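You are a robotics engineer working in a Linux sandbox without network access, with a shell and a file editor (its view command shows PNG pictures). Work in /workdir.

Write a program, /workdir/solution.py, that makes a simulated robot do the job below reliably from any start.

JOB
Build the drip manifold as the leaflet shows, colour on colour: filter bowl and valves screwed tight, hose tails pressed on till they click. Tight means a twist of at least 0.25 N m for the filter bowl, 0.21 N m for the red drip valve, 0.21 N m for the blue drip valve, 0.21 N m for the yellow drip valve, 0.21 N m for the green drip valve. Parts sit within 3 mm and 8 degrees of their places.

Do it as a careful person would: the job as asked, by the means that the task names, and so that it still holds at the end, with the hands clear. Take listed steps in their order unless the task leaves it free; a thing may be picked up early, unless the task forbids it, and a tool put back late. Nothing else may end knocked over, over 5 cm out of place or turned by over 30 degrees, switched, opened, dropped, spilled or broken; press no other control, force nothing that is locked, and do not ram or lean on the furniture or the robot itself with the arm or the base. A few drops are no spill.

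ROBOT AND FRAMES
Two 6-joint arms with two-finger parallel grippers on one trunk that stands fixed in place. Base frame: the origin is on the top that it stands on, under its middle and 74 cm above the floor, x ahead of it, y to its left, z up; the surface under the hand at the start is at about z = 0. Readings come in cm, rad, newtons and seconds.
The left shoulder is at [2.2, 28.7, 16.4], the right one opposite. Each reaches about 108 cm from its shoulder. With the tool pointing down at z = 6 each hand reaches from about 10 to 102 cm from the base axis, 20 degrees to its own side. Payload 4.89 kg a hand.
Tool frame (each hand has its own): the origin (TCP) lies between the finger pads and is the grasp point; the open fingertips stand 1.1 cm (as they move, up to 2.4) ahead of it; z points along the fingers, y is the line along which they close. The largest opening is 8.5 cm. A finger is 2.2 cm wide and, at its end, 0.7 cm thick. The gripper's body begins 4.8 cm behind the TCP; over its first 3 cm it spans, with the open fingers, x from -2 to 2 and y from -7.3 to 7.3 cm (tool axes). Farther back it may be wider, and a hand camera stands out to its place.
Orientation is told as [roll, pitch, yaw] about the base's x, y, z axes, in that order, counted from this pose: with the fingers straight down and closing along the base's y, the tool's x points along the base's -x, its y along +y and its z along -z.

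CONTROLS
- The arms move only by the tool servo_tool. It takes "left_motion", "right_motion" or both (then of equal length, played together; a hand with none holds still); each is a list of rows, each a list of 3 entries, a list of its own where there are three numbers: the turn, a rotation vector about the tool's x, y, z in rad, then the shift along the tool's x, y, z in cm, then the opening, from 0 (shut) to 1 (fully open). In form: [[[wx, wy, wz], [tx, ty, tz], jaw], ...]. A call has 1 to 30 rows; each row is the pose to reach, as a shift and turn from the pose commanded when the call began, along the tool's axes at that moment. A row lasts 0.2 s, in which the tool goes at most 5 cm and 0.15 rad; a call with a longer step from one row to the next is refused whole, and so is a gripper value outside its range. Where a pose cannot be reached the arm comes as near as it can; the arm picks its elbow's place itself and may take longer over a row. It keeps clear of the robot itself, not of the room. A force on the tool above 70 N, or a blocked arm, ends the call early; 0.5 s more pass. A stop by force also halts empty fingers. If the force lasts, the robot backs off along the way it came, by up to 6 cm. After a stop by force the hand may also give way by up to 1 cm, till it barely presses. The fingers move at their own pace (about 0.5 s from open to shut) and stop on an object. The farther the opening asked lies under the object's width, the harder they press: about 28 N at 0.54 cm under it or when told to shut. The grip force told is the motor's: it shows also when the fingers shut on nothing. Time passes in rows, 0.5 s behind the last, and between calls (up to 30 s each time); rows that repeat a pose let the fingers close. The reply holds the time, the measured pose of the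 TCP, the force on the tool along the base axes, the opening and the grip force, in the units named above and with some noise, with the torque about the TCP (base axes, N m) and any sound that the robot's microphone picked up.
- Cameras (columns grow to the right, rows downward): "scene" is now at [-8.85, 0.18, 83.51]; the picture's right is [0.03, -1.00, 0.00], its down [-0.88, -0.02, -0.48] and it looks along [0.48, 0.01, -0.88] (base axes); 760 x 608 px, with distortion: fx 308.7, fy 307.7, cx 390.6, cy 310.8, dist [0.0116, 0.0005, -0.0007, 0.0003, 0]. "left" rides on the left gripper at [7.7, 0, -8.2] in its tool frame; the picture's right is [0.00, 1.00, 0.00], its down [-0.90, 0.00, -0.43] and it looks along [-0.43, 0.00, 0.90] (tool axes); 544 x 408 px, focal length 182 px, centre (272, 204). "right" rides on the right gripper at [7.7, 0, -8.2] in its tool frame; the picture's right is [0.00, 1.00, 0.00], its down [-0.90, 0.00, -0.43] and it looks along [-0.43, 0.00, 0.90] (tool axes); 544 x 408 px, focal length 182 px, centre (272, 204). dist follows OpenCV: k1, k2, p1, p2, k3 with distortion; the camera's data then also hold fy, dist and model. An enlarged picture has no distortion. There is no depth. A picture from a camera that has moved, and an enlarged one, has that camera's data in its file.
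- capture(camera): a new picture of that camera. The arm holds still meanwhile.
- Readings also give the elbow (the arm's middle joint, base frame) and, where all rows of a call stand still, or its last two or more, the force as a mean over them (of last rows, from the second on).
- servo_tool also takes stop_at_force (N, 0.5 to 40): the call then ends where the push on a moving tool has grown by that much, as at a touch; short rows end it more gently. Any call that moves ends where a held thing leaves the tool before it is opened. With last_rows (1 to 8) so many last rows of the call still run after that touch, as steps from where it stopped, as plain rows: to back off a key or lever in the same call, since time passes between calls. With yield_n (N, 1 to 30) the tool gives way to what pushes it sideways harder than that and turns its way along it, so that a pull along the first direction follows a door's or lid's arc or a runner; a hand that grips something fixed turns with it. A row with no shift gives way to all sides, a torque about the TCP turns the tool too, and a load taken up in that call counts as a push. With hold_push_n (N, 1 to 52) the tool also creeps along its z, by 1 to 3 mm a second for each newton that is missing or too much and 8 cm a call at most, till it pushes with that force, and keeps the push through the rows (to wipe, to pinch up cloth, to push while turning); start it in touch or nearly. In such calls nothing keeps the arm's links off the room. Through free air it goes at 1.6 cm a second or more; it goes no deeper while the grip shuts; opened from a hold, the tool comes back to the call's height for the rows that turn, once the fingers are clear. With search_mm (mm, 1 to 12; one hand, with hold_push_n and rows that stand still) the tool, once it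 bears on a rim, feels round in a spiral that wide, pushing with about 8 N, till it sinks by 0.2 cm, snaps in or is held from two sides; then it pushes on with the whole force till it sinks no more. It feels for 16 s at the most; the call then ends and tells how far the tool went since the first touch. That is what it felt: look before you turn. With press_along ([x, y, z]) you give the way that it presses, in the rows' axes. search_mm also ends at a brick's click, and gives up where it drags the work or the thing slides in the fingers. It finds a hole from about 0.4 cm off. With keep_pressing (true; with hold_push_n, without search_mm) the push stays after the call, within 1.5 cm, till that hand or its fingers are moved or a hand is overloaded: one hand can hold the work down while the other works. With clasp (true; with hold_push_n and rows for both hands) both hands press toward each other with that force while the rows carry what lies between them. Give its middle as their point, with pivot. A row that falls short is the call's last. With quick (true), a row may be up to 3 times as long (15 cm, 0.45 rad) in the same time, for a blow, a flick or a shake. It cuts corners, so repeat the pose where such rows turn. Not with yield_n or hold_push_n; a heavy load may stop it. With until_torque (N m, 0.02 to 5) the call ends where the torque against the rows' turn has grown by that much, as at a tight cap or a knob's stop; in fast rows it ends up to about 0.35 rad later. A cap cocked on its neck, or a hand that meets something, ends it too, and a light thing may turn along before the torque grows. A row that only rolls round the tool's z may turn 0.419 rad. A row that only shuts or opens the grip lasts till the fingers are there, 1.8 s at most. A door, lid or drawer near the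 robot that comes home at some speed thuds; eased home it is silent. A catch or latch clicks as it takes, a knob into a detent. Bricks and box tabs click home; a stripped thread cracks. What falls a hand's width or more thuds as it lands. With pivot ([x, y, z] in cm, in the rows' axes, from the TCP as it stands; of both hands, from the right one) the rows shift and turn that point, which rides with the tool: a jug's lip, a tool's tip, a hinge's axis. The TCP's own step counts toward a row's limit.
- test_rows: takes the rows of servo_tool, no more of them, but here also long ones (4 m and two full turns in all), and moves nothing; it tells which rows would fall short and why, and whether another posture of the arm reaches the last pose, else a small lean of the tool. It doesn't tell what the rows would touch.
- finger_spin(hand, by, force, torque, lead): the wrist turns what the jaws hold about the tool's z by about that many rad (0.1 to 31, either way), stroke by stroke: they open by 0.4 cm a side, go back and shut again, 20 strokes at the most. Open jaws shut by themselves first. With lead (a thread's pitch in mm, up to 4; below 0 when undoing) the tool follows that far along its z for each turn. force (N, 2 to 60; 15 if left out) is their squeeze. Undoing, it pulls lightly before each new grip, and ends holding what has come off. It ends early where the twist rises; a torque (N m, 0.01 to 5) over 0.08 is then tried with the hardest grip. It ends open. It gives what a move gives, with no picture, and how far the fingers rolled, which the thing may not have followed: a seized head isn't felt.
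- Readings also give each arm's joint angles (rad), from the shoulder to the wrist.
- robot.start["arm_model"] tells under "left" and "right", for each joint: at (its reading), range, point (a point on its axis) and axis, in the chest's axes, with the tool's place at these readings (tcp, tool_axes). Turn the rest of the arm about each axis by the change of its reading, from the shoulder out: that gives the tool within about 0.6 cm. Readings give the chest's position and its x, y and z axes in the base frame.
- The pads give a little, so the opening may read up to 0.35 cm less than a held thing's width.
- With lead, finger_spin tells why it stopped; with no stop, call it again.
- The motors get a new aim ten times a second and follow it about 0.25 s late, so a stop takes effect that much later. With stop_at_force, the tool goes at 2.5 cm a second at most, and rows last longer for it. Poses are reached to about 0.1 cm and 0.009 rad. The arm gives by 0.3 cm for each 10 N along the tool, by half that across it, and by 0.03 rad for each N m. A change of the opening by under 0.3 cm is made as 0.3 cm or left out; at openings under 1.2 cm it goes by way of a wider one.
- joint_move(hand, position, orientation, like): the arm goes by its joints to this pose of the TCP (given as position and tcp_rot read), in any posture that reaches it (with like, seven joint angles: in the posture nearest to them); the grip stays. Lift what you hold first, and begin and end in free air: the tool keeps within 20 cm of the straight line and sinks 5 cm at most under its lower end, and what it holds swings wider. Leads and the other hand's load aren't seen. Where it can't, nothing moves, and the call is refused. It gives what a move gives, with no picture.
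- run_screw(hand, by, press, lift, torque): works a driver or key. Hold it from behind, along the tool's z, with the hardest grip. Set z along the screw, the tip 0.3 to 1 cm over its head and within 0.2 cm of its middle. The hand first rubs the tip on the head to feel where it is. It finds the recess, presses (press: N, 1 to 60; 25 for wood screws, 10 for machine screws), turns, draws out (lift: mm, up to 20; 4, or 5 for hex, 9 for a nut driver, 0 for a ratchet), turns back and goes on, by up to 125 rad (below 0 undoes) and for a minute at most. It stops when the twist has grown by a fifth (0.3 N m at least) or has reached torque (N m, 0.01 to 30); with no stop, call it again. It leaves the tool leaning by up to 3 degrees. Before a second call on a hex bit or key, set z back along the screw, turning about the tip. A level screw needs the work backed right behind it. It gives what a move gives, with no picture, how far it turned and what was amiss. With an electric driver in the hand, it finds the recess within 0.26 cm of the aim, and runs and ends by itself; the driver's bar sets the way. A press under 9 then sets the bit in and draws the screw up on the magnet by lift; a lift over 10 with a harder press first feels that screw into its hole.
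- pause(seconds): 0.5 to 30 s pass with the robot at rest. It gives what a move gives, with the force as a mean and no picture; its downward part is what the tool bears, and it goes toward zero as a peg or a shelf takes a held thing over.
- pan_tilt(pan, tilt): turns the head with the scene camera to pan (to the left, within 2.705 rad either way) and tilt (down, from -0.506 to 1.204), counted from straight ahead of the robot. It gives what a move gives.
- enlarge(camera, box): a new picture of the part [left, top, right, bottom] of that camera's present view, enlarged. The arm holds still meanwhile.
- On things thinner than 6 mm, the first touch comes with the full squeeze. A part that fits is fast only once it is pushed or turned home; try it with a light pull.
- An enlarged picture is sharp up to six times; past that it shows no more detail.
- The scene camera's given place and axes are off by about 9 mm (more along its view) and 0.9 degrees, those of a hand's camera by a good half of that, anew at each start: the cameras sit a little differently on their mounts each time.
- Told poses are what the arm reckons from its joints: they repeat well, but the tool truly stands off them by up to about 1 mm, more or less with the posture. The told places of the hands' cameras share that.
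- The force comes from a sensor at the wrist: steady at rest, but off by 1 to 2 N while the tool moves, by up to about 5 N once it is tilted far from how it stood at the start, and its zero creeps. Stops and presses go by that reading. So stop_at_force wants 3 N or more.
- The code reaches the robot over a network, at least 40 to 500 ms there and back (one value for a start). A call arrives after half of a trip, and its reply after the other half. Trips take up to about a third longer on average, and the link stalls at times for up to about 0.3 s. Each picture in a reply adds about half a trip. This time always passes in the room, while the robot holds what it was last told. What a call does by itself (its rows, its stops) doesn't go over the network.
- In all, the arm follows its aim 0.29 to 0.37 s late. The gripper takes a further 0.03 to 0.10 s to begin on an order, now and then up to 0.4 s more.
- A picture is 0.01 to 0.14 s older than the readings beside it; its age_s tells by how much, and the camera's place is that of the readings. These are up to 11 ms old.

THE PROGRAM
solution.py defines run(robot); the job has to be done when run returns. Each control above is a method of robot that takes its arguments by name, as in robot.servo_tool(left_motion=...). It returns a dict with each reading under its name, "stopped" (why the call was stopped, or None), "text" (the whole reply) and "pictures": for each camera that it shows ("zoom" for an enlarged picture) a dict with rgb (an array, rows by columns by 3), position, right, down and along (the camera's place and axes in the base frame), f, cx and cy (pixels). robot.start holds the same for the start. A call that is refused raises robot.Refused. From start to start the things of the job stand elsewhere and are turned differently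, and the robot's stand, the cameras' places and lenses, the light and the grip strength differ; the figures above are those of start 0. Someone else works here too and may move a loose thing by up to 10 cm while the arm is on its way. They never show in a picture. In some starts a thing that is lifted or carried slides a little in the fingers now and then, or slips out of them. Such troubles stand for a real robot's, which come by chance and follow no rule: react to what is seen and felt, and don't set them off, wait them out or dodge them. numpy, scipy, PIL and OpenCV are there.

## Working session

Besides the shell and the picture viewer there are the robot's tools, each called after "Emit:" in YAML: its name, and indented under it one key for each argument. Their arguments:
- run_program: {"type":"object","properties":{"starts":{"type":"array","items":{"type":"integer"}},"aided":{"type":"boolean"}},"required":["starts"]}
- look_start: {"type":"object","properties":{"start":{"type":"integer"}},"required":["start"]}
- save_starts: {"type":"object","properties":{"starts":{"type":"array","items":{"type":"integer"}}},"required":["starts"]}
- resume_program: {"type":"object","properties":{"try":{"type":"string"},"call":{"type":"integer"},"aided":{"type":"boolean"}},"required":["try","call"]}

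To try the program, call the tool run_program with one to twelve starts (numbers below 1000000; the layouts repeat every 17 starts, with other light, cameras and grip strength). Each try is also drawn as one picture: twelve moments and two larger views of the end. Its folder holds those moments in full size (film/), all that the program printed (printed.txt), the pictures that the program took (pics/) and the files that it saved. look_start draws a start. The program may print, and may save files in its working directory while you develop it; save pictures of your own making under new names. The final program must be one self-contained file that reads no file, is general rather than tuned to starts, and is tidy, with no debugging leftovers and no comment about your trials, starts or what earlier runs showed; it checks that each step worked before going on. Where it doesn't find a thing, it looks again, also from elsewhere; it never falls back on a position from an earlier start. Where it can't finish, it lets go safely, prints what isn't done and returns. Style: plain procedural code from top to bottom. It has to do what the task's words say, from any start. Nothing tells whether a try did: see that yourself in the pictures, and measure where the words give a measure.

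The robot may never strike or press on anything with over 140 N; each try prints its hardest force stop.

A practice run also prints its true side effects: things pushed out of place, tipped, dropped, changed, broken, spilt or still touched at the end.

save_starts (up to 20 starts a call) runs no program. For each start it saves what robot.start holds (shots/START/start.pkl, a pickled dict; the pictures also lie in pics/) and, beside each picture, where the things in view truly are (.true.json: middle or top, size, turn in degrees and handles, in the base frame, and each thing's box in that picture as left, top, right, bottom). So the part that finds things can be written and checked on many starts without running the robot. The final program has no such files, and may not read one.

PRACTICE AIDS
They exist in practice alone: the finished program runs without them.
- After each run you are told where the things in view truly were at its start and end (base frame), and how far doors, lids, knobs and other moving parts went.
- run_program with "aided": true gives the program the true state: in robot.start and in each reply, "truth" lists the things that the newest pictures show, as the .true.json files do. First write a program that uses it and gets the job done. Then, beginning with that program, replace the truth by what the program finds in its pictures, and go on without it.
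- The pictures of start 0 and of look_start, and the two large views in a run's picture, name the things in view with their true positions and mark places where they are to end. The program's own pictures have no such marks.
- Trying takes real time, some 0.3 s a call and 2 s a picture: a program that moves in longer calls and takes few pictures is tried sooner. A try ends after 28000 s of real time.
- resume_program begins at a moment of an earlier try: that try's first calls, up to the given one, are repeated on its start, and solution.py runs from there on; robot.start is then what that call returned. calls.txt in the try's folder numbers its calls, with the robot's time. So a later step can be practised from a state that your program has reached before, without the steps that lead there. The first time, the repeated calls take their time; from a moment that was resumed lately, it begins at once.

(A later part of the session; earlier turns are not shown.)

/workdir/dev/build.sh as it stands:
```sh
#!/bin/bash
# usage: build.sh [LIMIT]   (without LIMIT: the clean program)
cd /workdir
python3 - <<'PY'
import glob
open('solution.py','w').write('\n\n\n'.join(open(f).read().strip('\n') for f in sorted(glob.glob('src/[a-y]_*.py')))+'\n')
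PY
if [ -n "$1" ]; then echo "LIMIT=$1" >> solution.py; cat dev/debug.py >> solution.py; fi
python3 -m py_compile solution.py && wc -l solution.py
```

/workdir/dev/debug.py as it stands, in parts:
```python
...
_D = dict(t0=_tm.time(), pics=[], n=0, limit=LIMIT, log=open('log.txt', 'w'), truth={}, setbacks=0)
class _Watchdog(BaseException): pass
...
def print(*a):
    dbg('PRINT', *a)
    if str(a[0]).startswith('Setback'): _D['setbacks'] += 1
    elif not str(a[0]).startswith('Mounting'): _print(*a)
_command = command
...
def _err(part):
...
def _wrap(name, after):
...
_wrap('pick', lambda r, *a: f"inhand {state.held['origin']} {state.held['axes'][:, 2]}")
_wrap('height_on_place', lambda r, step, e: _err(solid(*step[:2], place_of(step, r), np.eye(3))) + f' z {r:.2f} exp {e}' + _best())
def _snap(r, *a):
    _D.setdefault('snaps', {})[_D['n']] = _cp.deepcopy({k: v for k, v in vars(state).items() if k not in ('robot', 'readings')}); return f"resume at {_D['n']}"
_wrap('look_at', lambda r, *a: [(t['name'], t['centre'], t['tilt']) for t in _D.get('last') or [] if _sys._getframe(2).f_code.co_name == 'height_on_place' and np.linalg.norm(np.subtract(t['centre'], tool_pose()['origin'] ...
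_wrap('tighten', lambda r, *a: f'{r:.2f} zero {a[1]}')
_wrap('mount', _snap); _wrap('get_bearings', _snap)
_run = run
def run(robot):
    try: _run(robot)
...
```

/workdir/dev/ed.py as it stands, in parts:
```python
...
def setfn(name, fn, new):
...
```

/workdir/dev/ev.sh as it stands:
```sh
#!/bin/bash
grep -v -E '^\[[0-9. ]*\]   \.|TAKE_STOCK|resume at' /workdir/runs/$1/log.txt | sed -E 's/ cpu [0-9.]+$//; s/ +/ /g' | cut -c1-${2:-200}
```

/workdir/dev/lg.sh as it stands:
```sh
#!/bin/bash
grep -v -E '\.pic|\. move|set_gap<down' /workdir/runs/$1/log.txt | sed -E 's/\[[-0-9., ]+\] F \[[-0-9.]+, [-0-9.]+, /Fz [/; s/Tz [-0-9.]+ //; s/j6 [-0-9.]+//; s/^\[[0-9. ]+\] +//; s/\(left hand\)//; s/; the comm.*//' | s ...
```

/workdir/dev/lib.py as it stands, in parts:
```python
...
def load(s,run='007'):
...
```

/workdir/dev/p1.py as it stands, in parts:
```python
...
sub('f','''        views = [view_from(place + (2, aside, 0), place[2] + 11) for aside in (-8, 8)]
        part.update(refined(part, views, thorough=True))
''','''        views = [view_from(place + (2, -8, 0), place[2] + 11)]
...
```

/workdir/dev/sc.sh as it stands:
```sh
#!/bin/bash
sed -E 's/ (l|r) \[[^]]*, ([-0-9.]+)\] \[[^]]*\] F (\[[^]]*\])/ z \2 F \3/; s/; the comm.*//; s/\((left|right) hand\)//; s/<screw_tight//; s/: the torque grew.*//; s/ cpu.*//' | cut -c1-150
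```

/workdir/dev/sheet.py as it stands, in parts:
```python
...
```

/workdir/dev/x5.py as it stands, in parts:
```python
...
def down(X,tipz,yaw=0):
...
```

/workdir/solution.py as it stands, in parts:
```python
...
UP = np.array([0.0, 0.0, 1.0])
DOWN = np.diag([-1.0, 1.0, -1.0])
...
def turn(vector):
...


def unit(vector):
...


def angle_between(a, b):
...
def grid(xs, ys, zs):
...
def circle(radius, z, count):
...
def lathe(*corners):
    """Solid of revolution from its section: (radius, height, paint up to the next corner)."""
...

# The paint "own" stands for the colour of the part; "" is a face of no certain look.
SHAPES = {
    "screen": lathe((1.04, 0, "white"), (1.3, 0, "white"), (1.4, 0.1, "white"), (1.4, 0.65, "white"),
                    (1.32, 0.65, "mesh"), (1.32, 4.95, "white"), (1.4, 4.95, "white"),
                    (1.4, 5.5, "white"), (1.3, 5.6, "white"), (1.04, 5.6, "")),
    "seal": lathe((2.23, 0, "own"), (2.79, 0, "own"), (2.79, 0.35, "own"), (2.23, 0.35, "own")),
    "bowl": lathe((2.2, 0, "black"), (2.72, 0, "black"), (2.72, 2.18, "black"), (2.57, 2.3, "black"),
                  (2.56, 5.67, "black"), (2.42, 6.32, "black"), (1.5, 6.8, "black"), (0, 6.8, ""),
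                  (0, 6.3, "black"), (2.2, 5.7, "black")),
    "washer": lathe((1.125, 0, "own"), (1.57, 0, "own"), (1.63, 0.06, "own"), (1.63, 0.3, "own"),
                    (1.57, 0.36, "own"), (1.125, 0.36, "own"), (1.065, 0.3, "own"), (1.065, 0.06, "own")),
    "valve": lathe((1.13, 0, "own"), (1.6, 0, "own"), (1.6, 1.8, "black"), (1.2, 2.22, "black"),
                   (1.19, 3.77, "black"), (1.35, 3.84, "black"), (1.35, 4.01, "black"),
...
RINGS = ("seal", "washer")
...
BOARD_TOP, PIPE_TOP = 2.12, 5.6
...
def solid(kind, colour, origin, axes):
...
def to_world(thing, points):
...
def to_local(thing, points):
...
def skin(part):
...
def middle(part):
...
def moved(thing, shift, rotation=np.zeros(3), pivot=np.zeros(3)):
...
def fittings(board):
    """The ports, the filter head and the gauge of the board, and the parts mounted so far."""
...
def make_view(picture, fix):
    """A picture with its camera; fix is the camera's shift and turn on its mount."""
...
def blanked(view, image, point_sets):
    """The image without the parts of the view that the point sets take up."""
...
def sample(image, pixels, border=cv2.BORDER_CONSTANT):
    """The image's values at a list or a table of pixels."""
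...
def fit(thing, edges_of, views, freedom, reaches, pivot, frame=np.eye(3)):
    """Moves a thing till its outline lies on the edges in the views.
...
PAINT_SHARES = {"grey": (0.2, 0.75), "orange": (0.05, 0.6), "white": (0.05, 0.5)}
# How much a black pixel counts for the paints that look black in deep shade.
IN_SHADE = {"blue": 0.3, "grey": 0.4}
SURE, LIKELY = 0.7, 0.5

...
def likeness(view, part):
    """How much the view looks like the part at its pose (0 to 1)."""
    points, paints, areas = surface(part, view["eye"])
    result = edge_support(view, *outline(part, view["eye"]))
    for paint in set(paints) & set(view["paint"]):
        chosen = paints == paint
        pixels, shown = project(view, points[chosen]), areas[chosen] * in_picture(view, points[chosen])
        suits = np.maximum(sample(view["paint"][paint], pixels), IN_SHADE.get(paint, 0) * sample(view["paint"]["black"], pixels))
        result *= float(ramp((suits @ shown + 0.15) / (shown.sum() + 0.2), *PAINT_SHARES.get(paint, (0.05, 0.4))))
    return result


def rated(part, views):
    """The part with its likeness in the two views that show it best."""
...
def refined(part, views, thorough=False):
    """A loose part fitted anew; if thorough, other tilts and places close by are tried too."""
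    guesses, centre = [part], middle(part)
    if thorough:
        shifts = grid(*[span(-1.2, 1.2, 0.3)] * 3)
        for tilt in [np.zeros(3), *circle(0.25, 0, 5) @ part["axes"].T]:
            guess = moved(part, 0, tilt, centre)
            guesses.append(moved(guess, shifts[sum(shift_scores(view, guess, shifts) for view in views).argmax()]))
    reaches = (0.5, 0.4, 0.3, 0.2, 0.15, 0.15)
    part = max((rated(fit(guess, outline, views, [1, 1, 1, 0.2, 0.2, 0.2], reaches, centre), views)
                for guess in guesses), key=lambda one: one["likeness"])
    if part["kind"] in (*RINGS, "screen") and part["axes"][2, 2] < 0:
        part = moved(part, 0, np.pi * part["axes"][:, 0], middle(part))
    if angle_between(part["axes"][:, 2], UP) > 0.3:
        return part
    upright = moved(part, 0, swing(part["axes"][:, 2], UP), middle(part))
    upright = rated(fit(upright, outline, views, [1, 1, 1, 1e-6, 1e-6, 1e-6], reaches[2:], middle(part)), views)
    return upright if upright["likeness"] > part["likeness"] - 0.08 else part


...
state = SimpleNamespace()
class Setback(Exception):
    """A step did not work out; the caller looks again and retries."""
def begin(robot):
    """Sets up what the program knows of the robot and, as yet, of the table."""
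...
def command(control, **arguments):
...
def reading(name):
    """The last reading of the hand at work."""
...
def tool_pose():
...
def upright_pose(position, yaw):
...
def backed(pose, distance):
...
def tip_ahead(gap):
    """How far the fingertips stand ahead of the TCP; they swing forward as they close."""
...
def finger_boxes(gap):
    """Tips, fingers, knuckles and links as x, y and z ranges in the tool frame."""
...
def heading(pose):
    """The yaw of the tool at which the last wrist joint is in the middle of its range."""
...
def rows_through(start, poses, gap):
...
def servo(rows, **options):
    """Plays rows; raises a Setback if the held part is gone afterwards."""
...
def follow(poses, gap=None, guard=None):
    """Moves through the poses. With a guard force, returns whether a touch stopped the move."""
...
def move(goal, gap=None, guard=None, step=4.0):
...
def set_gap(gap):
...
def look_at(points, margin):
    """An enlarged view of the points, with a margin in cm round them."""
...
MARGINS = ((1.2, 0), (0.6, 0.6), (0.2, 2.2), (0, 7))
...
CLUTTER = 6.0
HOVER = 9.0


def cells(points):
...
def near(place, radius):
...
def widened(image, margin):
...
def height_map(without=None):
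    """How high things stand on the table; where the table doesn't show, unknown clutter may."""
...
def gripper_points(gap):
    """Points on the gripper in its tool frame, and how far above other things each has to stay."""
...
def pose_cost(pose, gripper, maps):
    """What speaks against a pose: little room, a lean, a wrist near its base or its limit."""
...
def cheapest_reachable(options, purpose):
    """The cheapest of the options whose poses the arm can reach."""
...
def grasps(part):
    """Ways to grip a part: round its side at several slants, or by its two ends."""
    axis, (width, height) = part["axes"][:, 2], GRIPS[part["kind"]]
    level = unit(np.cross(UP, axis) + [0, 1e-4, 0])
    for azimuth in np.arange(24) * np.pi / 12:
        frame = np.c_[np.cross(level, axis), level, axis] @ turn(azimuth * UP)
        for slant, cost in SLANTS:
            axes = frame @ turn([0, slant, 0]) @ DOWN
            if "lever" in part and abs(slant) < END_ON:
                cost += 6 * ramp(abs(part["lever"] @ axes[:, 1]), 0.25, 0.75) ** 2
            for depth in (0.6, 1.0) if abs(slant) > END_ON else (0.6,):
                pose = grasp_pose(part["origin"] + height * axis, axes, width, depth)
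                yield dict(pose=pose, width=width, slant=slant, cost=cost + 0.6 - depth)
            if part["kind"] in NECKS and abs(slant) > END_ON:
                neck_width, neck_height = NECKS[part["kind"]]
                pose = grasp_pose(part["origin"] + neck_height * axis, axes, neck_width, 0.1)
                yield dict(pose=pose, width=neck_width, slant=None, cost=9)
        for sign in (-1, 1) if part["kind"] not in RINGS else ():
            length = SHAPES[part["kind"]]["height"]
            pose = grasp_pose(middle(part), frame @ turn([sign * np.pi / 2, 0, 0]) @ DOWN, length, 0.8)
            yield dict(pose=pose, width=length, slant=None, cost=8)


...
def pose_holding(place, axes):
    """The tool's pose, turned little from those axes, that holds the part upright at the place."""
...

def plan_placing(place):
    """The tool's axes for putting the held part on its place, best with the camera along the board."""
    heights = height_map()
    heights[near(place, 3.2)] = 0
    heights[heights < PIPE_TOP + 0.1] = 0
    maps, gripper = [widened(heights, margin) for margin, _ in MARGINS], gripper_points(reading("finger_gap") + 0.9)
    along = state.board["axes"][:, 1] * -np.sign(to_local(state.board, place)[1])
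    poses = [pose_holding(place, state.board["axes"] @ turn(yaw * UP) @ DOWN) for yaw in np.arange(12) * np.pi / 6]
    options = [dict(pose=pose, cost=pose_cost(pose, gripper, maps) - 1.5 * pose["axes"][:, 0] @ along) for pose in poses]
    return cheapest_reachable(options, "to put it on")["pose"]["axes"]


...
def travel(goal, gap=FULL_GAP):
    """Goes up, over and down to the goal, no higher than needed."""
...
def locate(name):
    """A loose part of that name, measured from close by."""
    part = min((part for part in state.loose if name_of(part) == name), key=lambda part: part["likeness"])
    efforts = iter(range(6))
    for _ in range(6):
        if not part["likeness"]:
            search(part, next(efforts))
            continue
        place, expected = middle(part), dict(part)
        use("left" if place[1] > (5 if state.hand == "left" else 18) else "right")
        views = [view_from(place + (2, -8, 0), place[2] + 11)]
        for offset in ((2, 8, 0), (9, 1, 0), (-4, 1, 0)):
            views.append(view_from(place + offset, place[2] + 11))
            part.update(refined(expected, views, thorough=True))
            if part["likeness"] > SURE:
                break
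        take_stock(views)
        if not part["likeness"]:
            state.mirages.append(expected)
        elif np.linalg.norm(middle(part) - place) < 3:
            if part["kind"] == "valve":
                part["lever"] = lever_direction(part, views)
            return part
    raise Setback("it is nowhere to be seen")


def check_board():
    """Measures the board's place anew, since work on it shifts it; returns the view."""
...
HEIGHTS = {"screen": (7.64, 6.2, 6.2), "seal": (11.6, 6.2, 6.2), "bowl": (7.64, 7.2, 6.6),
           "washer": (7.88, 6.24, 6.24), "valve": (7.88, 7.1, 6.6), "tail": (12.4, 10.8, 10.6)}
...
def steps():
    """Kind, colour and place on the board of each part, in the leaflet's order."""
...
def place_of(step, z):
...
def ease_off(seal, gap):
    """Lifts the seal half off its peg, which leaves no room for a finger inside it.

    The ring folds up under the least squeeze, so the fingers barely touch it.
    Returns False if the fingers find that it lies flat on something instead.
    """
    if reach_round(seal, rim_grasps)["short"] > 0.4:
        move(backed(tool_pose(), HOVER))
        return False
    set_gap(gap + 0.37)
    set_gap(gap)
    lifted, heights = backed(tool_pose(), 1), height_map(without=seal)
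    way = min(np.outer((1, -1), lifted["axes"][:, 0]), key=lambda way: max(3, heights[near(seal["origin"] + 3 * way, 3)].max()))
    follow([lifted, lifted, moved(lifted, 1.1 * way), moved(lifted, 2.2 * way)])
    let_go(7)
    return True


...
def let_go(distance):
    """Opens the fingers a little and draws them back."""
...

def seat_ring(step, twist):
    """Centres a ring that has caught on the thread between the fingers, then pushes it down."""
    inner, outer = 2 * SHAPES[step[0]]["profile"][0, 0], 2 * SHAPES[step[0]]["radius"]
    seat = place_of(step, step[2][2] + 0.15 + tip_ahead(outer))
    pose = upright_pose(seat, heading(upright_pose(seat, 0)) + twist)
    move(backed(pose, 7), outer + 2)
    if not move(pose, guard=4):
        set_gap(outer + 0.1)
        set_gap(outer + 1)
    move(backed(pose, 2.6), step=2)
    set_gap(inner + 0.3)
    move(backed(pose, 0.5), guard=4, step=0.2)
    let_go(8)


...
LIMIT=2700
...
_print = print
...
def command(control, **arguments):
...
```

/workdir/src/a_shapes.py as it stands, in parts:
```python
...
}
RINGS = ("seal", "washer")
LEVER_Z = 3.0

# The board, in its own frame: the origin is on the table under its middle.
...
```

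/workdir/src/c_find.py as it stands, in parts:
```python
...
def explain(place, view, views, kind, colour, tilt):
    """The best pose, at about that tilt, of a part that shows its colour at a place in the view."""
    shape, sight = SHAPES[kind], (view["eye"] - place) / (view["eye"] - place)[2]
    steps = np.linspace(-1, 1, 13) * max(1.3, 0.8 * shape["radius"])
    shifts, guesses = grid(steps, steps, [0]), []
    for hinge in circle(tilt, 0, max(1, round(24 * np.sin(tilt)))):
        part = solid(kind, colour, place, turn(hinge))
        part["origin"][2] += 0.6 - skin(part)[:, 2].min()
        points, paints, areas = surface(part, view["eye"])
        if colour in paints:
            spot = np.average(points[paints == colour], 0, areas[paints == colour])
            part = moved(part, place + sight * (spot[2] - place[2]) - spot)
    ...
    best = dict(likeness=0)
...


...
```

View /workdir/pics/a.png

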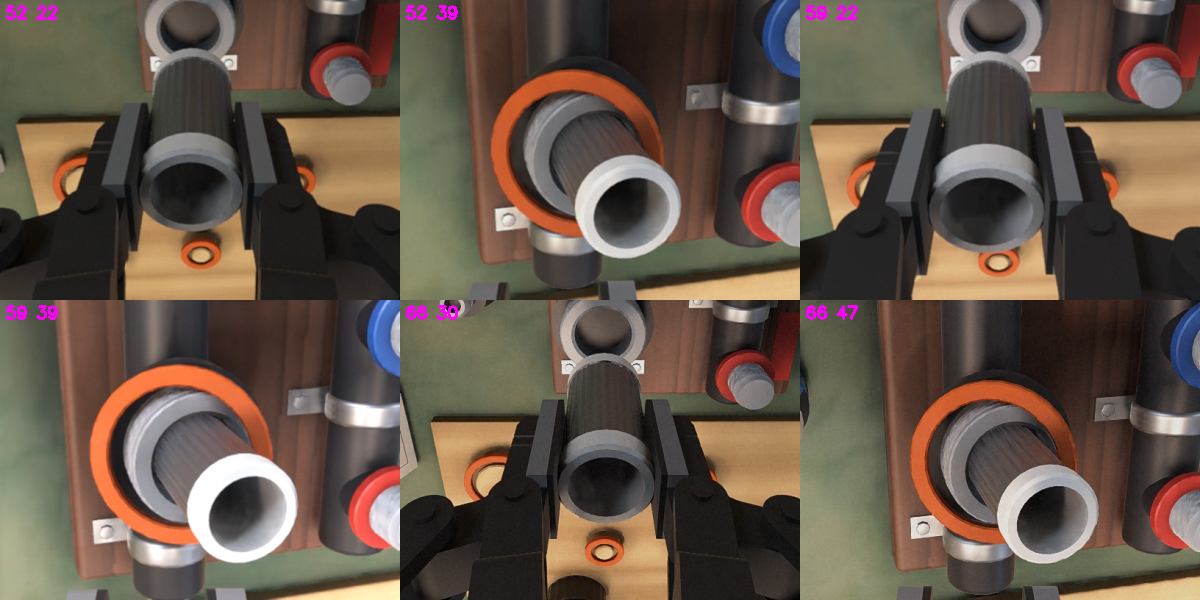

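```bash
cd /workdir && cat > dev/p4.py <<'E'
import sys; sys.path.insert(0,'dev'); from ed import *
sub('c','''# How much a black pixel counts for the paints that look black in deep shade.
IN_SHADE = {"blue": 0.3, "grey": 0.4}
''','''# What some paints look like in deep shade; such pixels count for a third.
IN_SHADE = {"blue": "black", "grey": "black", "white": "grey"}
''')
sub('c','''IN_SHADE.get(paint, 0) * sample(view["paint"]["black"], pixels))''','''sample(view["paint"][IN_SHADE.get(paint, paint)], pixels) / 3)''')
sub('a','''    "seal": lathe((2.23, 0, "own"), (2.79, 0, "own"), (2.79, 0.35, "own"), (2.23, 0.35, "own")),
''','''    "seal": rubber_ring(2.19, 2.8),
''')
sub('a','''    "washer": lathe((1.125, 0, "own"), (1.57, 0, "own"), (1.63, 0.06, "own"), (1.63, 0.3, "own"),
                    (1.57, 0.36, "own"), (1.125, 0.36, "own"), (1.065, 0.3, "own"), (1.065, 0.06, "own")),
''','''    "washer": rubber_ring(1.065, 1.63),
''')
sub('a','''# The paint "own" stands for''','''def rubber_ring(inner, outer, height=0.36, bevel=0.06):
    corners = ((inner, bevel), (inner + bevel, 0), (outer - bevel, 0), (outer, bevel),
               (outer, height - bevel), (outer - bevel, height), (inner + bevel, height), (inner, height - bevel))
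    return lathe(*((radius, z, "own") for radius, z in corners))


# The paint "own" stands for''')
setfn('e','plan_placing','''
def plan_on_board(place, poses, costs, gap):
    """The best of the poses, which have those costs of their own, for work at a place on the board."""
    heights = height_map()
    heights[near(place, 3.2) | (heights < PIPE_TOP + 0.1)] = 0
    maps, gripper = [widened(heights, margin) for margin, _ in MARGINS], gripper_points(gap)
    options = [dict(pose=pose, cost=cost + pose_cost(pose, gripper, maps)) for pose, cost in zip(poses, costs)]
    return cheapest_reachable(options, "at its place")["pose"]


def plan_placing(place):
    """The tool's axes for putting the held part on its place, best with the camera along the board."""
    along = state.board["axes"][:, 1] * -np.sign(to_local(state.board, place)[1])
    poses = [pose_holding(place, state.board["axes"] @ turn(yaw * UP) @ DOWN) for yaw in YAWS[::2]]
    costs = [-1.5 * pose["axes"][:, 0] @ along for pose in poses]
    return plan_on_board(place, poses, costs, reading("finger_gap") + 0.9)["axes"]
''')
sub('e','''HOVER = 9.0
''','''HOVER = 9.0
YAWS = np.arange(24) * np.pi / 12
''')
sub('e','in np.arange(24) * np.pi / 12','in YAWS',3)
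setfn('f','seat_ring','''
def seat_ring(step, ring):
    """Centres a ring that has caught askew on the thread between the fingers, then pushes it down."""
    inner, outer = 2 * SHAPES[step[0]]["profile"][0, 0], 2 * SHAPES[step[0]]["radius"]
    seat = place_of(step, step[2][2] + 0.12 + tip_ahead(outer))
    poses = [upright_pose(seat, yaw) for yaw in YAWS]
    costs = [40 * (pose["axes"][:, 0] @ ring["axes"][:, 2]) ** 2 for pose in poses]
    pose = plan_on_board(seat, poses, costs, outer + 2)
    move(backed(pose, 7), outer + 2)
    if not move(pose, guard=4):
        set_gap(outer - 0.3)
        set_gap(outer + 1)
    move(backed(pose, 2.8), step=2)
    set_gap(inner + 0.2)
    move(backed(pose, 0.5), guard=5, step=0.2)
    let_go(8)
''')
setfn('f','height_on_place','''
def seen_on_place(step, height):
    """The part as it shows on its place: level at about that height or, if it is a ring, askew."""
    check_board()
    place, radius = place_of(step, height), SHAPES[step[0]]["radius"]
    beside = [one for one in fittings(state.board) if np.linalg.norm(one["origin"][:2] - place[:2]) < 1]
    level = dict(solid(*step[:2], place, np.eye(3)), beside=beside)
    guesses = [(moved(level, rise * UP), [0.02, 0.02, 1, 0.02, 0.02, 1e-3]) for rise in (0, 0.6, 1.3)]
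    for way in circle(1, 0, 8) if step[0] in RINGS else ():
        askew = moved(level, UP + 0.15 * radius * way, 0.4 * np.cross(UP, way), place)
        guesses.append((askew, [0.2, 0.2, 0.03, 0.1, 0.1, 1e-3]))
    view = look_at(skin(level) + 0.6 * UP, 2)
    return max((rated(fit(guess, outline, [view], freedom, (0.4, 0.3, 0.2, 0.15, 0.1), guess["origin"]), [view])
                for guess, freedom in guesses), key=lambda part: part["likeness"] - 0.05 * (part["origin"][2] > height + 0.5))


def height_on_place(step, expected):
    """The height at which the part sits on its place; one that sits badly counts as loose again."""
    highest, tries = (HEIGHTS[step[0]][1] + 0.5, 5) if step[0] in RINGS else (HEIGHTS[step[0]][1] + 0.35, 2)
    for count in range(tries):
        if count and step[0] in RINGS:
            seat_ring(step, part)
        elif count:
            travel(upright_pose(place_of(step, tool_pose()["origin"][2]), heading(tool_pose())))
        part = seen_on_place(step, expected)
        if part["likeness"] > 0.45 and part["origin"][2] < highest:
            return part["origin"][2]
    state.placed = False
    state.loose.append(dict(part, beside=[], likeness=part["likeness"] * (part["likeness"] > 0.45)))
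    raise Setback("it does not sit on its place")
''')
sub('f','''    follow([lifted, lifted, moved(lifted, 1.1 * way), moved(lifted, 2.2 * way)])
''','''    follow([lifted, lifted, moved(lifted, 1.1 * way), moved(lifted, 2.2 * way)])
    seal.update(moved(seal, 1.2 * way))
''')
sub('f','part.update(refined(expected, views, thorough=True))','part.update(refined(part, views, thorough=True))')
sub('c','''    if part["kind"] in (*RINGS, "screen") and part["axes"][2, 2] < 0:
''','''    # These are alike at both ends; the top is the upper end, or else the one farther from the robot.
    if part["kind"] in (*RINGS, "screen") and part["axes"][:, 2] @ (UP + 0.2 * unit(centre)) < 0:
''')
sub('dev/debug.py',"f_code.co_name == 'height_on_place'","f_code.co_name == 'seen_on_place'")
sub('dev/debug.py',"_wrap('mount', _snap)","_wrap('seen_on_place', lambda r, *a: _err(r))\n_wrap('mount', _snap)")
sub('dev/debug.py',"_run = run\n","""_mount = mount
def mount(step):
    if len(state.board['mounted']) >= globals().get('STOP_AFTER', 99) or _D['setbacks'] > 9: raise _Watchdog()
    _mount(step)
_run = run
""")
E
python3 dev/p4.py; sed -i "/^_wrap('look_at'/d; /^_wrap('height_on_place'/d" dev/debug.py; sed -i 's/echo "LIMIT=$1" >> solution.py;/echo "LIMIT=$1; STOP_AFTER=${2:-99}" >> solution.py;/' dev/build.sh
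cat > dev/t27.py <<'E'
# offline: seen_on_place on logged pictures
from lib import *
import lib
start=pickle.load(open('shots/0/start.pkl','rb')); begin(SimpleNamespace(start=start))
lib.check_board=lambda:None
for run,s in [('018',s) for s in (51,52,53,56,58,59,63,66)]+[('017',0),('017',14)]:
    P=load(s,run); o=[]
    for i,p in enumerate(P):
        if not ('look_at<height_on' in p['tag'] or 'look_at<seen_on' in p['tag']): continue
        state.board=p['board']; step=steps()[len(state.board['mounted'])]
        if step[0] not in RINGS: continue
        v=make_view(p,p['fix']); v['free']=blanked(v,v['free'],[to_world(p['tool'],grid(*r)) for r in finger_boxes(p['gap'])])
        lib.look_at=lambda *a:v
        q=seen_on_place(step,step[2][2])
        t=min([t for t in p['truth'] if step[0] in t['name']],key=lambda t:np.linalg.norm(middle(q)-t['centre']))
        o.append(f"{step[0][0]} T{t['tilt']}/{np.degrees(angle_between(UP,q['axes'][:,2])):.0f} z{q['origin'][2]:.2f} L{q['likeness']:.2f}")
    print(s,' | '.join(o))
P=load(66,'018'); p=P[19]; q=[q for q in P[21]['loose']+P[20]['loose'] if q['kind']=='screen'][0]; print(q['axes'][:,2],middle(q))
E
python3 dev/t27.py; dev/ev.sh 018_start66 | sed -n '4,16p'
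```

```text
51 s T26/24 z7.20 L0.87 | s T0/0 z6.19 L0.81
52 s T27/25 z7.20 L0.83
53 s T25/24 z7.20 L0.89 | s T24/23 z7.20 L0.96 | s T24/23 z7.20 L0.91 | s T22/22 z7.20 L0.91 | s T0/0 z6.20 L0.78
56 s T25/25 z7.20 L0.93 | s T20/25 z7.20 L0.91 | s T0/0 z6.44 L0.83
58 s T26/25 z7.20 L0.94 | s T25/19 z7.21 L0.88 | s T25/24 z7.20 L0.94 | s T0/0 z6.52 L0.75
59 s T25/23 z7.20 L0.87
63 s T26/24 z7.20 L0.86 | s T23/22 z7.20 L0.96 | s T23/23 z7.20 L0.90 | s T14/1 z7.50 L0.68 | s T0/0 z6.06 L0.84
66 s T25/24 z7.20 L0.86
0 s T26/24 z7.20 L0.87 | w T0/0 z6.21 L0.89 | w T0/0 z6.24 L0.84 | w T0/0 z6.15 L0.83 | w T0/0 z6.31 L0.85
14 s T25/21 z7.20 L0.83 | s T0/0 z6.14 L0.85 | w T0/0 z6.17 L0.84 | w T0/0 z6.31 L0.91 | w T0/0 z6.33 L0.89 | w T0/0 z6.29 L0.91
[-1.    -0.025  0.01 ] [53.968 54.75   1.325]
[72 112.5] LOCATE white screen mid [53.97 54.75 1.33] tilt 89.4 like 0.84 ERR [-0.03 0.05 -0.07] ttilt 90
[73 112.5] PLAN_GRASP slant 1.57 w 2.76 cost 5.7 at [53.48 54.74 2.69] lean [-0. 0.01 0. ] twist -0.50
[85 129.8] PICK inhand [-3.27 -0.01 1.34] [ 1. 0. -0.01]
[86 129.8] CHECK_GRIP white screen mid [53.93 54.69 4.4 ] tilt 89.4 like 0.90 ERR [-0.07 -0.01 0. ] ttilt 90 inhand [-3.27 -0.03 1.27] [1. 0. 0.] best 0.90
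[87 129.8] PLAN_SET_DOWN at [61.85 42.44 2.67] lean [0. 0. 0.] part tilt 1.57
[98 150.1] LOCATE white screen mid [61.98 42.09 1.56] tilt 87.4 like 0.86 ERR [-0.12 0.09 0.16] ttilt 90
[99 150.1] PLAN_GRASP slant 1.1 w 2.76 cost 3.6 at [61.57 43.07 2.82] lean [-0.39 -0.16 0. ] twist -1.61
[111 168.8] PICK inhand [-2.96 0.02 2.93] [ 0.89 -0.01 -0.46]
[112 168.8] CHECK_GRIP white screen mid [61.93 42.16 4.5 ] tilt 89.2 like 0.75 ERR [-0.07 0.16 0.1 ] ttilt 90 inhand [-3.03 -0.02 2.91] [ 0.9 -0. -0.43] best 0.75
[113 168.8] PLAN_SET_DOWN at [59.76 42.8 4.35] lean [-0.68 0.68 0. ] part tilt 0.17
[125 192.7] LOCATE white screen mid [59.34 42.36 2.77] tilt 0.0 like 0.88 ERR [-0.06 0.06 -0.03] ttilt 180
[126 192.7] PLAN_GRASP slant 0 w 2.76 cost 0.0 at [59.34 42.36 5.03] lean [ 0. -0. 0.] twist -0.25
[135 206.7] PICK inhand [-0.05 0.01 5.03] [ 0.01 -0. -1. ]
```

```bash
cd /workdir && cat > dev/p5.py <<'E'
import sys; sys.path.insert(0,'dev'); from ed import *
sub('c','''    # These are alike at both ends; the top is the upper end, or else the one farther from the robot.
    if part["kind"] in (*RINGS, "screen") and part["axes"][:, 2] @ (UP + 0.2 * unit(centre)) < 0:
''','''    if part["kind"] in REVERSIBLE and part["axes"][2, 2] < -0.2:
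''')
sub('c','''        if colour in paints:
''','''        if colour in paints and not (kind == "screen" and part["axes"][:, 2] @ (UP + unit(place)) < 0):
''')
sub('a','''RINGS = ("seal", "washer")
''','''RINGS = ("seal", "washer")
REVERSIBLE = (*RINGS, "screen")
''')
sub('dev/debug.py',"""    if str(a[0]).startswith('Setback'): _D['setbacks'] += 1
""","""    if str(a[0]).startswith('Setback'): _D['setbacks'] += 1 + 10 * ('tight' in a[0])
""")
E
python3 dev/p5.py; dev/build.sh 2600
```

```text
1686 solution.py
```

Emit:
run_program:
  starts: [51,56,63]
  aided: true

```text
start 51: the program ran to its end; ended at 335 s after 258 calls; force stops 0; side effects: none; picture: runs/019_start51/film.png
truly, at the start (base frame, cm): manifold board middle [32.3, 2.0, 4.0], turned -90.0 degrees; filter seal middle [44.8, 23.5, 1.9], turned -90.0 degrees; filter screen middle [42.7, 37.3, 3.7], turned 103.0 degrees; valve washer middle [36.8, 31.0, 1.9], turned -90.0 degrees; valve washer middle [36.8, 23.5, 1.9], turned -90.0 degrees; valve washer middle [29.8, 31.0, 1.9], turned -90.0 degrees; valve washer middle [29.8, 23.5, 1.9], turned -90.0 degrees; filter bowl middle [33.6, 38.4, 4.3], turned -16.0 degrees; red drip valve middle [52.7, -47.5, 1.4], turned 114.0 degrees; red hose tail middle [40.7, -20.1, 3.4], turned 106.0 degrees; blue drip valve middle [45.6, 14.2, 2.9], turned 167.0 degrees; blue hose tail middle [38.8, -46.7, 1.5], turned -9.0 degrees; yellow drip valve middle [35.7, -33.9, 3.8], turned -76.0 degrees; yellow hose tail middle [35.1, -25.7, 3.4], turned 65.0 degrees; green drip valve middle [46.0, -24.0, 3.8], turned 160.0 degrees; green hose tail middle [52.8, -31.7, 1.4], turned -99.0 degrees
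truly, at the end (base frame, cm): manifold board middle [32.3, 2.0, 4.0], turned -90.0 degrees; filter seal middle [37.1, 8.5, 7.4], turned -80.0 degrees; filter screen middle [36.8, 8.6, 9.0], turned 171.0 degrees; valve washer middle [36.8, 31.0, 1.9], turned -90.0 degrees; valve washer middle [36.8, 23.5, 1.9], turned -90.0 degrees; valve washer middle [29.8, 31.0, 1.9], turned -90.0 degrees; valve washer middle [29.8, 23.5, 1.9], turned -90.0 degrees; filter bowl middle [33.6, 38.4, 4.3], turned -16.0 degrees; red drip valve middle [52.7, -47.5, 1.4], turned 114.0 degrees; red hose tail middle [40.7, -20.1, 3.4], turned 106.0 degrees; blue drip valve middle [45.6, 14.2, 2.9], turned 167.0 degrees; blue hose tail middle [38.8, -46.7, 1.5], turned -9.0 degrees; yellow drip valve middle [35.7, -33.9, 3.8], turned -76.0 degrees; yellow hose tail middle [35.1, -25.7, 3.4], turned 65.0 degrees; green drip valve middle [46.0, -24.0, 3.8], turned 160.0 degrees; green hose tail middle [52.8, -31.7, 1.4], turned -99.0 degrees
Not done: orange seal, black bowl, orange washer, orange washer, orange washer, orange washer, green valve, yellow valve, blue valve, red valve, green tail, yellow tail, blue tail, red tail.
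real 327 cpu 19 pics 55 setbacks 7 mounted 1

start 56: the program ran to its end; ended at 1501 s after 966 calls; force stops 0; side effects: none; picture: runs/019_start56/film.png
truly, at the start (base frame, cm): manifold board middle [39.2, 12.8, 4.0], turned -83.0 degrees; filter seal middle [44.8, 33.5, 1.9], turned -90.0 degrees; filter screen middle [37.2, 47.2, 3.7], turned 79.0 degrees; valve washer middle [36.8, 41.0, 1.9], turned -90.0 degrees; valve washer middle [36.8, 33.5, 1.9], turned -90.0 degrees; valve washer middle [29.8, 41.0, 1.9], turned -90.0 degrees; valve washer middle [29.8, 33.5, 1.9], turned -90.0 degrees; filter bowl middle [37.9, 54.8, 4.3], turned -132.0 degrees; red drip valve middle [31.3, -22.9, 3.8], turned 74.0 degrees; red hose tail middle [34.0, -11.8, 3.4], turned -100.0 degrees; blue drip valve middle [44.7, -7.8, 3.8], turned -90.0 degrees; blue hose tail middle [44.1, -18.8, 3.4], turned -90.0 degrees; yellow drip valve middle [41.4, -34.9, 1.4], turned 6.0 degrees; yellow hose tail middle [37.1, -6.8, 3.4], turned -63.0 degrees; green drip valve middle [54.7, -17.8, 1.7], turned 107.0 degrees; green hose tail middle [33.0, -36.5, 1.6], turned -179.0 degrees
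truly, at the end (base frame, cm): manifold board middle [39.5, 12.6, 4.0], turned -83.0 degrees; filter seal middle [43.4, 19.8, 6.4], turned 52.0 degrees; filter screen middle [43.3, 19.7, 9.0], turned 126.0 degrees; valve washer middle [35.8, 15.5, 6.4], turned -39.0 degrees; valve washer middle [37.4, 2.4, 6.4], turned -175.0 degrees; valve washer middle [35.1, 22.0, 6.4], turned 5.0 degrees; valve washer middle [36.6, 9.0, 6.4], turned 171.0 degrees; filter bowl middle [43.4, 19.7, 10.0], turned -89.0 degrees; red drip valve middle [35.0, 22.2, 9.5], turned -169.0 degrees; red hose tail middle [35.0, 22.1, 13.1], turned -34.0 degrees; blue drip valve middle [35.7, 15.5, 9.5], turned -44.0 degrees; blue hose tail middle [35.8, 15.5, 13.1], turned -8.0 degrees; yellow drip valve middle [36.6, 9.1, 9.5], turned 170.0 degrees; yellow hose tail middle [36.5, 9.0, 13.1], turned 168.0 degrees; green drip valve middle [37.3, 2.3, 9.5], turned -5.0 degrees; green hose tail middle [37.3, 2.4, 13.1], turned 48.0 degrees
The manifold is built.
real 1755 cpu 51 pics 169 setbacks 0 mounted 15

start 63: the program ran to its end; ended at 365 s after 266 calls; force stops 0; side effects: none; picture: runs/019_start63/film.png
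truly, at the start (base frame, cm): manifold board middle [32.4, 3.0, 4.0], turned -89.0 degrees; filter seal middle [44.8, 23.5, 1.9], turned -90.0 degrees; filter screen middle [51.3, 43.0, 2.8], turned 41.0 degrees; valve washer middle [36.8, 31.0, 1.9], turned -90.0 degrees; valve washer middle [36.8, 23.5, 1.9], turned -90.0 degrees; valve washer middle [29.8, 31.0, 1.9], turned -90.0 degrees; valve washer middle [29.8, 23.5, 1.9], turned -90.0 degrees; filter bowl middle [51.7, 35.4, 3.9], turned -72.0 degrees; red drip valve middle [32.9, -29.2, 3.8], turned 145.0 degrees; red hose tail middle [30.2, -17.8, 3.4], turned 108.0 degrees; blue drip valve middle [43.6, -8.5, 1.4], turned 157.0 degrees; blue hose tail middle [32.4, -41.5, 3.4], turned -45.0 degrees; yellow drip valve middle [44.7, -47.5, 1.4], turned 24.0 degrees; yellow hose tail middle [41.1, -19.6, 3.4], turned 170.0 degrees; green drip valve middle [37.8, -39.4, 3.8], turned -17.0 degrees; green hose tail middle [39.5, -28.3, 3.4], turned -149.0 degrees
truly, at the end (base frame, cm): manifold board middle [32.4, 3.0, 4.0], turned -89.0 degrees; filter seal middle [37.2, 9.5, 7.4], turned -64.0 degrees; filter screen middle [36.9, 9.7, 9.0], turned 73.0 degrees; valve washer middle [36.8, 31.0, 1.9], turned -90.0 degrees; valve washer middle [36.8, 23.5, 1.9], turned -90.0 degrees; valve washer middle [29.8, 31.0, 1.9], turned -90.0 degrees; valve washer middle [29.8, 23.5, 1.9], turned -90.0 degrees; filter bowl middle [51.7, 35.4, 3.9], turned -72.0 degrees; red drip valve middle [32.9, -29.2, 3.8], turned 145.0 degrees; red hose tail middle [30.2, -17.8, 3.4], turned 108.0 degrees; blue drip valve middle [43.6, -8.5, 1.4], turned 157.0 degrees; blue hose tail middle [32.4, -41.5, 3.4], turned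 -45.0 degrees; yellow drip valve middle [44.7, -47.5, 1.4], turned 24.0 degrees; yellow hose tail middle [41.1, -19.6, 3.4], turned 170.0 degrees; green drip valve middle [37.8, -39.4, 3.8], turned -17.0 degrees; green hose tail middle [39.5, -28.3, 3.4], turned -149.0 degrees
Not done: orange seal, black bowl, orange washer, orange washer, orange washer, orange washer, green valve, yellow valve, blue valve, red valve, green tail, yellow tail, blue tail, red tail.
real 341 cpu 18 pics 55 setbacks 7 mounted 1
```

```bash
cd /workdir; sed -n '/CHECK_GRIP orange seal/,$p' runs/019_start51/log.txt | grep -E 'SEEN_ON|seat_ring|PRINT' | grep -v -E 'let_go|test' | dev/sc.sh | sed -E 's/: the force on.*//; s/Tz [-0-9.]+ //; s/j6 [-0-9.]+//; s/<height_on_place//; s/^\[[0-9. ]*\] +//' | sed -n '1,17p;33,36p' | cut -c1-130; for s in 63 56; do echo == $s; grep -E 'SEEN_ON_PLACE orange seal|Setback' runs/019_start$s/log.txt | cut -c1-140 | head -7; done; grep TIGHTEN runs/019_start56/log.txt | awk '{printf "%s ", $4}'
```

```text
SEEN_ON_PLACE orange seal mid [37.35  8.51  7.36] tilt 25.0 like 0.87 ERR [-0.15  0.01 -0.04] ttilt 26
. move<seat_ring z 15.97 F [0.7, 0.7, 0.4] g 7.65 0.0 
. move<seat_ring z 15.31 F [0.4, 0.6, 0.3] g 7.65 0.2 
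. move<seat_ring z 8.26 F [0.3, 0.4, 0.4] g 7.65 0.1 
. set_gap<seat_ring z 8.41 F [3.5, -1.8, 3.3] g 5.45 2.2 
. set_gap<seat_ring z 8.41 F [-0.1, 0.5, 0.0] g 6.55 0.0 
. move<seat_ring z 10.93 F [0.7, 0.7, -0.5] g 6.55 0.1 
. set_gap<seat_ring z 10.92 F [0.6, 0.7, -0.4] g 4.55 0.1 
. move<seat_ring z 8.94 F [-0.2, 0.7, 3.8] g 4.6 0.6 
SEEN_ON_PLACE orange seal mid [37.25  8.44  7.36] tilt 24.8 like 0.89 ERR [-0.15  0.04 -0.14] ttilt 25
. move<seat_ring z 15.25 F [-0.2, 0.1, 0.6] g 7.6 0.0 
. move<seat_ring z 8.28 F [0.0, 0.3, 0.6] g 7.6 0.0 
. set_gap<seat_ring z 8.45 F [3.1, -1.7, 3.0] g 5.35 2.3 
. set_gap<seat_ring z 8.45 F [0.1, -0.1, 0.0] g 6.6 0.1 
. move<seat_ring z 10.95 F [0.1, 0.4, 0.0] g 6.6 0.1 
. set_gap<seat_ring z 10.94 F [0.3, -0.4, 0.1] g 4.6 0.0 
. move<seat_ring z 8.87 F [-0.3, 0.7, 3.5] g 4.6 0.3 
. move<seat_ring z 8.86 F [-0.3, 0.6, 3.5] g 4.65 0.5 
SEEN_ON_PLACE orange seal mid [36.98  8.48  7.37] tilt 22.7 like 0.92 ERR [-0.12 -0.02 -0.03] ttilt 22
PRINT Setback: it does not sit on its place
PRINT Setback: there is no room to grip it
== 63
[155 221.1] SEEN_ON_PLACE orange seal mid [37.38  9.72  7.36] tilt 24.2 like 0.87 ERR [-0.12  0.12 -0.14] ttilt 26 cpu 0.3
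[168 239.3] SEEN_ON_PLACE orange seal mid [37.2   9.53  7.36] tilt 23.8 like 0.92 ERR [-0.1   0.13 -0.04] ttilt 25 cpu 0.3
[181 256.7] SEEN_ON_PLACE orange seal mid [37.16  9.58  7.36] tilt 23.4 like 0.90 ERR [-0.04  0.08 -0.04] ttilt 24 cpu 0.3
[194 273.7] SEEN_ON_PLACE orange seal mid [37.14  9.58  7.36] tilt 23.3 like 0.90 ERR [-0.06  0.08 -0.04] ttilt 23 cpu 0.3
[207 291.6] SEEN_ON_PLACE orange seal mid [37.1   9.59  7.37] tilt 23.1 like 0.90 ERR [-0.1   0.09 -0.03] ttilt 23 cpu 0.3
[207 291.6] PRINT Setback: it does not sit on its place
[216 303.7] PRINT Setback: there is no room to grip it
== 56
[154 229.2] SEEN_ON_PLACE orange seal mid [42.67 19.85  7.36] tilt 23.7 like 0.91 ERR [ 0.07  0.05 -0.04] ttilt 23 cpu 0.3
[167 250.8] SEEN_ON_PLACE orange seal mid [42.8  19.83  7.37] tilt 17.5 like 0.88 ERR [ 0.1   0.03 -0.13] ttilt 18 cpu 0.3
[180 269.3] SEEN_ON_PLACE orange seal mid [43.06 19.99  6.26] tilt 0.3 like 0.80 ERR [ 0.06 -0.01 -0.14] ttilt 0 cpu 0.3
0.59 0.47 0.42 0.34 0.40 
```

```bash
cd /workdir && cat > dev/rbuild.py <<'E'
# usage: rbuild.py RUN CALL script.py LIMIT : solution.py = program + debug + state at CALL + script (defines go())
import sys,pickle,zlib,base64,os
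run,call,script,limit=sys.argv[1:5]; call=int(call)
os.system(f'/workdir/dev/build.sh {limit}')
S=pickle.load(open(f'/workdir/runs/{run}/snaps.pkl','rb')); k=max(n for n in S if n<=call); s=S[k]
P=[p for p in pickle.load(open(f'/workdir/runs/{run}/pics.pkl','rb')) if k<p['n']<=call]
if P: p=P[-1]; s.update(board=p['board'],loose=p['loose'],held=p['held'],hand=p['cam'])
open('/workdir/solution.py','a').write(f'''
import zlib,base64
_S={base64.b64encode(zlib.compress(pickle.dumps(s)))!r}
{open(script).read()}
def _run(robot):
    vars(state).update(_pk.loads(zlib.decompress(base64.b64decode(_S)))); state.robot=robot; state.readings={{}}
    command('pause',seconds=0.5); state.gaps[state.hand]=0 if state.held else reading('finger_gap')
    go()
''')
E
cat > dev/r1.py <<'E'
def tr(tag):
    ring=seen_on_place(steps()[1],6.2); t=[t for t in _D['last'] if 'seal' in t['name']][0]
    _print(tag,np.round(t['centre']-place_of(steps()[1],0),2),t['tilt']); return ring,t['tilt']
def lift_low(step,ring):
    low=unit(ring['axes'][:,2]*(1,1,0)); outer=5.6
    seat=place_of(step,6.2+0.22+tip_ahead(outer))
    poses=[upright_pose(seat,np.arctan2(low[1],low[0])+s*np.pi/2) for s in (-1,1)]
    pose=plan_on_board(seat,poses,[0,0],outer+2)
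    move(backed(pose,7),outer+2); move(pose,guard=4); set_gap(outer+0.4)
    p=moved(pose,-0.36*low); move(p,step=0.15); _print('F',reading('force'))
    follow([moved(p,z*UP) for z in (0.25,0.5,0.75,1.0,1.1)]); _print('F',reading('force'))
    let_go(8)
def drag_high(step,ring):
    low=unit(ring['axes'][:,2]*(1,1,0)); gap=3.9
    seat=place_of(step,8.0+tip_ahead(gap))+0.25*low
    poses=[upright_pose(seat,np.arctan2(low[1],low[0])+s*np.pi/2) for s in (-1,1)]
    pose=plan_on_board(seat,poses,[0,0],gap)
    move(backed(pose,6),gap); move(backed(pose,1),guard=4); move(backed(pose,-1),guard=3,step=0.15); _print('F',reading('force'),reading('position'))
    here=tool_pose(); servo(rows_through(here,[moved(here,-d*low) for d in (0,0.1,0.2,0.3,0.4,0.5,0.6)],gap),hold_push_n=4); _print('F',reading('force'),reading('position'))
    move(backed(pose,7))
def go():
    step=steps()[1]; ring,t=tr('start')
    for f in ORDER:
        if t<3: break
        f(step,ring); ring,t=tr(f.__name__)
ORDER=[lift_low,lift_low,drag_high,drag_high]
E
grep -E 'let_go<put_on' runs/019_start63/log.txt runs/019_start51/log.txt | cut -c1-90; python3 dev/rbuild.py 019_start63 155 dev/r1.py 300
```

```text
runs/019_start63/log.txt:[97 152.0]   . set_gap<let_go<put_on l [36.8, 9.79, 11.21] [-0.00
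runs/019_start63/log.txt:[98 153.6]   . move<let_go<put_on l [36.76, 9.88, 19.22] [-0.002,
runs/019_start63/log.txt:[151 218.6]   . set_gap<let_go<put_on l [39.64, 9.84, 14.42] [0.2
runs/019_start63/log.txt:[152 219.9]   . move<let_go<put_on l [40.5, 10.09, 18.29] [0.219,
runs/019_start51/log.txt:[92 133.6]   . set_gap<let_go<put_on l [36.85, 8.6, 11.26] [-0.00
runs/019_start51/log.txt:[93 135.2]   . move<let_go<put_on l [36.8, 8.61, 19.31] [-0.004, 
runs/019_start51/log.txt:[142 191.0]   . set_gap<let_go<put_on l [39.69, 8.58, 14.41] [0.2
runs/019_start51/log.txt:[143 192.1]   . move<let_go<put_on l [40.62, 8.69, 18.33] [0.224,
1686 solution.py
```

Emit:
resume_program:
  try: "019_start63"
  call: 155
  aided: true

```text
start 63: the program ran to its end; ended at 282 s after 45 calls; force stops 0; side effects: none; picture: runs/020_start63/film.png
truly, at the start (base frame, cm): manifold board middle [32.4, 3.0, 4.0], turned -89.0 degrees; filter seal middle [44.8, 23.5, 1.9], turned -90.0 degrees; filter screen middle [51.3, 43.0, 2.8], turned 41.0 degrees; valve washer middle [36.8, 31.0, 1.9], turned -90.0 degrees; valve washer middle [36.8, 23.5, 1.9], turned -90.0 degrees; valve washer middle [29.8, 31.0, 1.9], turned -90.0 degrees; valve washer middle [29.8, 23.5, 1.9], turned -90.0 degrees; filter bowl middle [51.7, 35.4, 3.9], turned -72.0 degrees; red drip valve middle [32.9, -29.2, 3.8], turned 145.0 degrees; red hose tail middle [30.2, -17.8, 3.4], turned 108.0 degrees; blue drip valve middle [43.6, -8.5, 1.4], turned 157.0 degrees; blue hose tail middle [32.4, -41.5, 3.4], turned -45.0 degrees; yellow drip valve middle [44.7, -47.5, 1.4], turned 24.0 degrees; yellow hose tail middle [41.1, -19.6, 3.4], turned 170.0 degrees; green drip valve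 middle [37.8, -39.4, 3.8], turned -17.0 degrees; green hose tail middle [39.5, -28.3, 3.4], turned -149.0 degrees
truly, at the end (base frame, cm): manifold board middle [32.4, 3.0, 4.0], turned -89.0 degrees; filter seal middle [37.5, 9.5, 7.4], turned -65.0 degrees; filter screen middle [36.9, 9.7, 9.0], turned 73.0 degrees; valve washer middle [36.8, 31.0, 1.9], turned -90.0 degrees; valve washer middle [36.8, 23.5, 1.9], turned -90.0 degrees; valve washer middle [29.8, 31.0, 1.9], turned -90.0 degrees; valve washer middle [29.8, 23.5, 1.9], turned -90.0 degrees; filter bowl middle [51.7, 35.4, 3.9], turned -72.0 degrees; red drip valve middle [32.9, -29.2, 3.8], turned 145.0 degrees; red hose tail middle [30.2, -17.8, 3.4], turned 108.0 degrees; blue drip valve middle [43.6, -8.5, 1.4], turned 157.0 degrees; blue hose tail middle [32.4, -41.5, 3.4], turned -45.0 degrees; yellow drip valve middle [44.7, -47.5, 1.4], turned 24.0 degrees; yellow hose tail middle [41.1, -19.6, 3.4], turned 170.0 degrees; green drip valve middle [37.8, -39.4, 3.8], turned -17.0 degrees; green hose tail middle [39.5, -28.3, 3.4], turned -149.0 degrees
start [ 0.68 -0.16  7.5 ] 26
F [1.5, 0.2, 0.2]
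F [0.0, 0.0, -0.6]
lift_low [ 0.57 -0.21  7.5 ] 26
F [0.4, 0.8, -0.2]
F [0.6, 0.5, -0.1]
lift_low [ 0.58 -0.19  7.5 ] 26
F [0.3, 0.1, 0.6] [37.07, 9.73, 10.32]
F [-0.1, 0.6, -0.1] [36.48, 9.84, 10.05]
drag_high [ 0.68 -0.32  7.4 ] 26
F [0.1, 0.7, 0.3] [37.1, 9.77, 10.33]
F [0.5, 0.0, -0.1] [36.47, 9.83, 10.06]
drag_high [ 0.67 -0.3   7.4 ] 26
real 213 cpu 3 pics 10 setbacks 0 mounted 1
```

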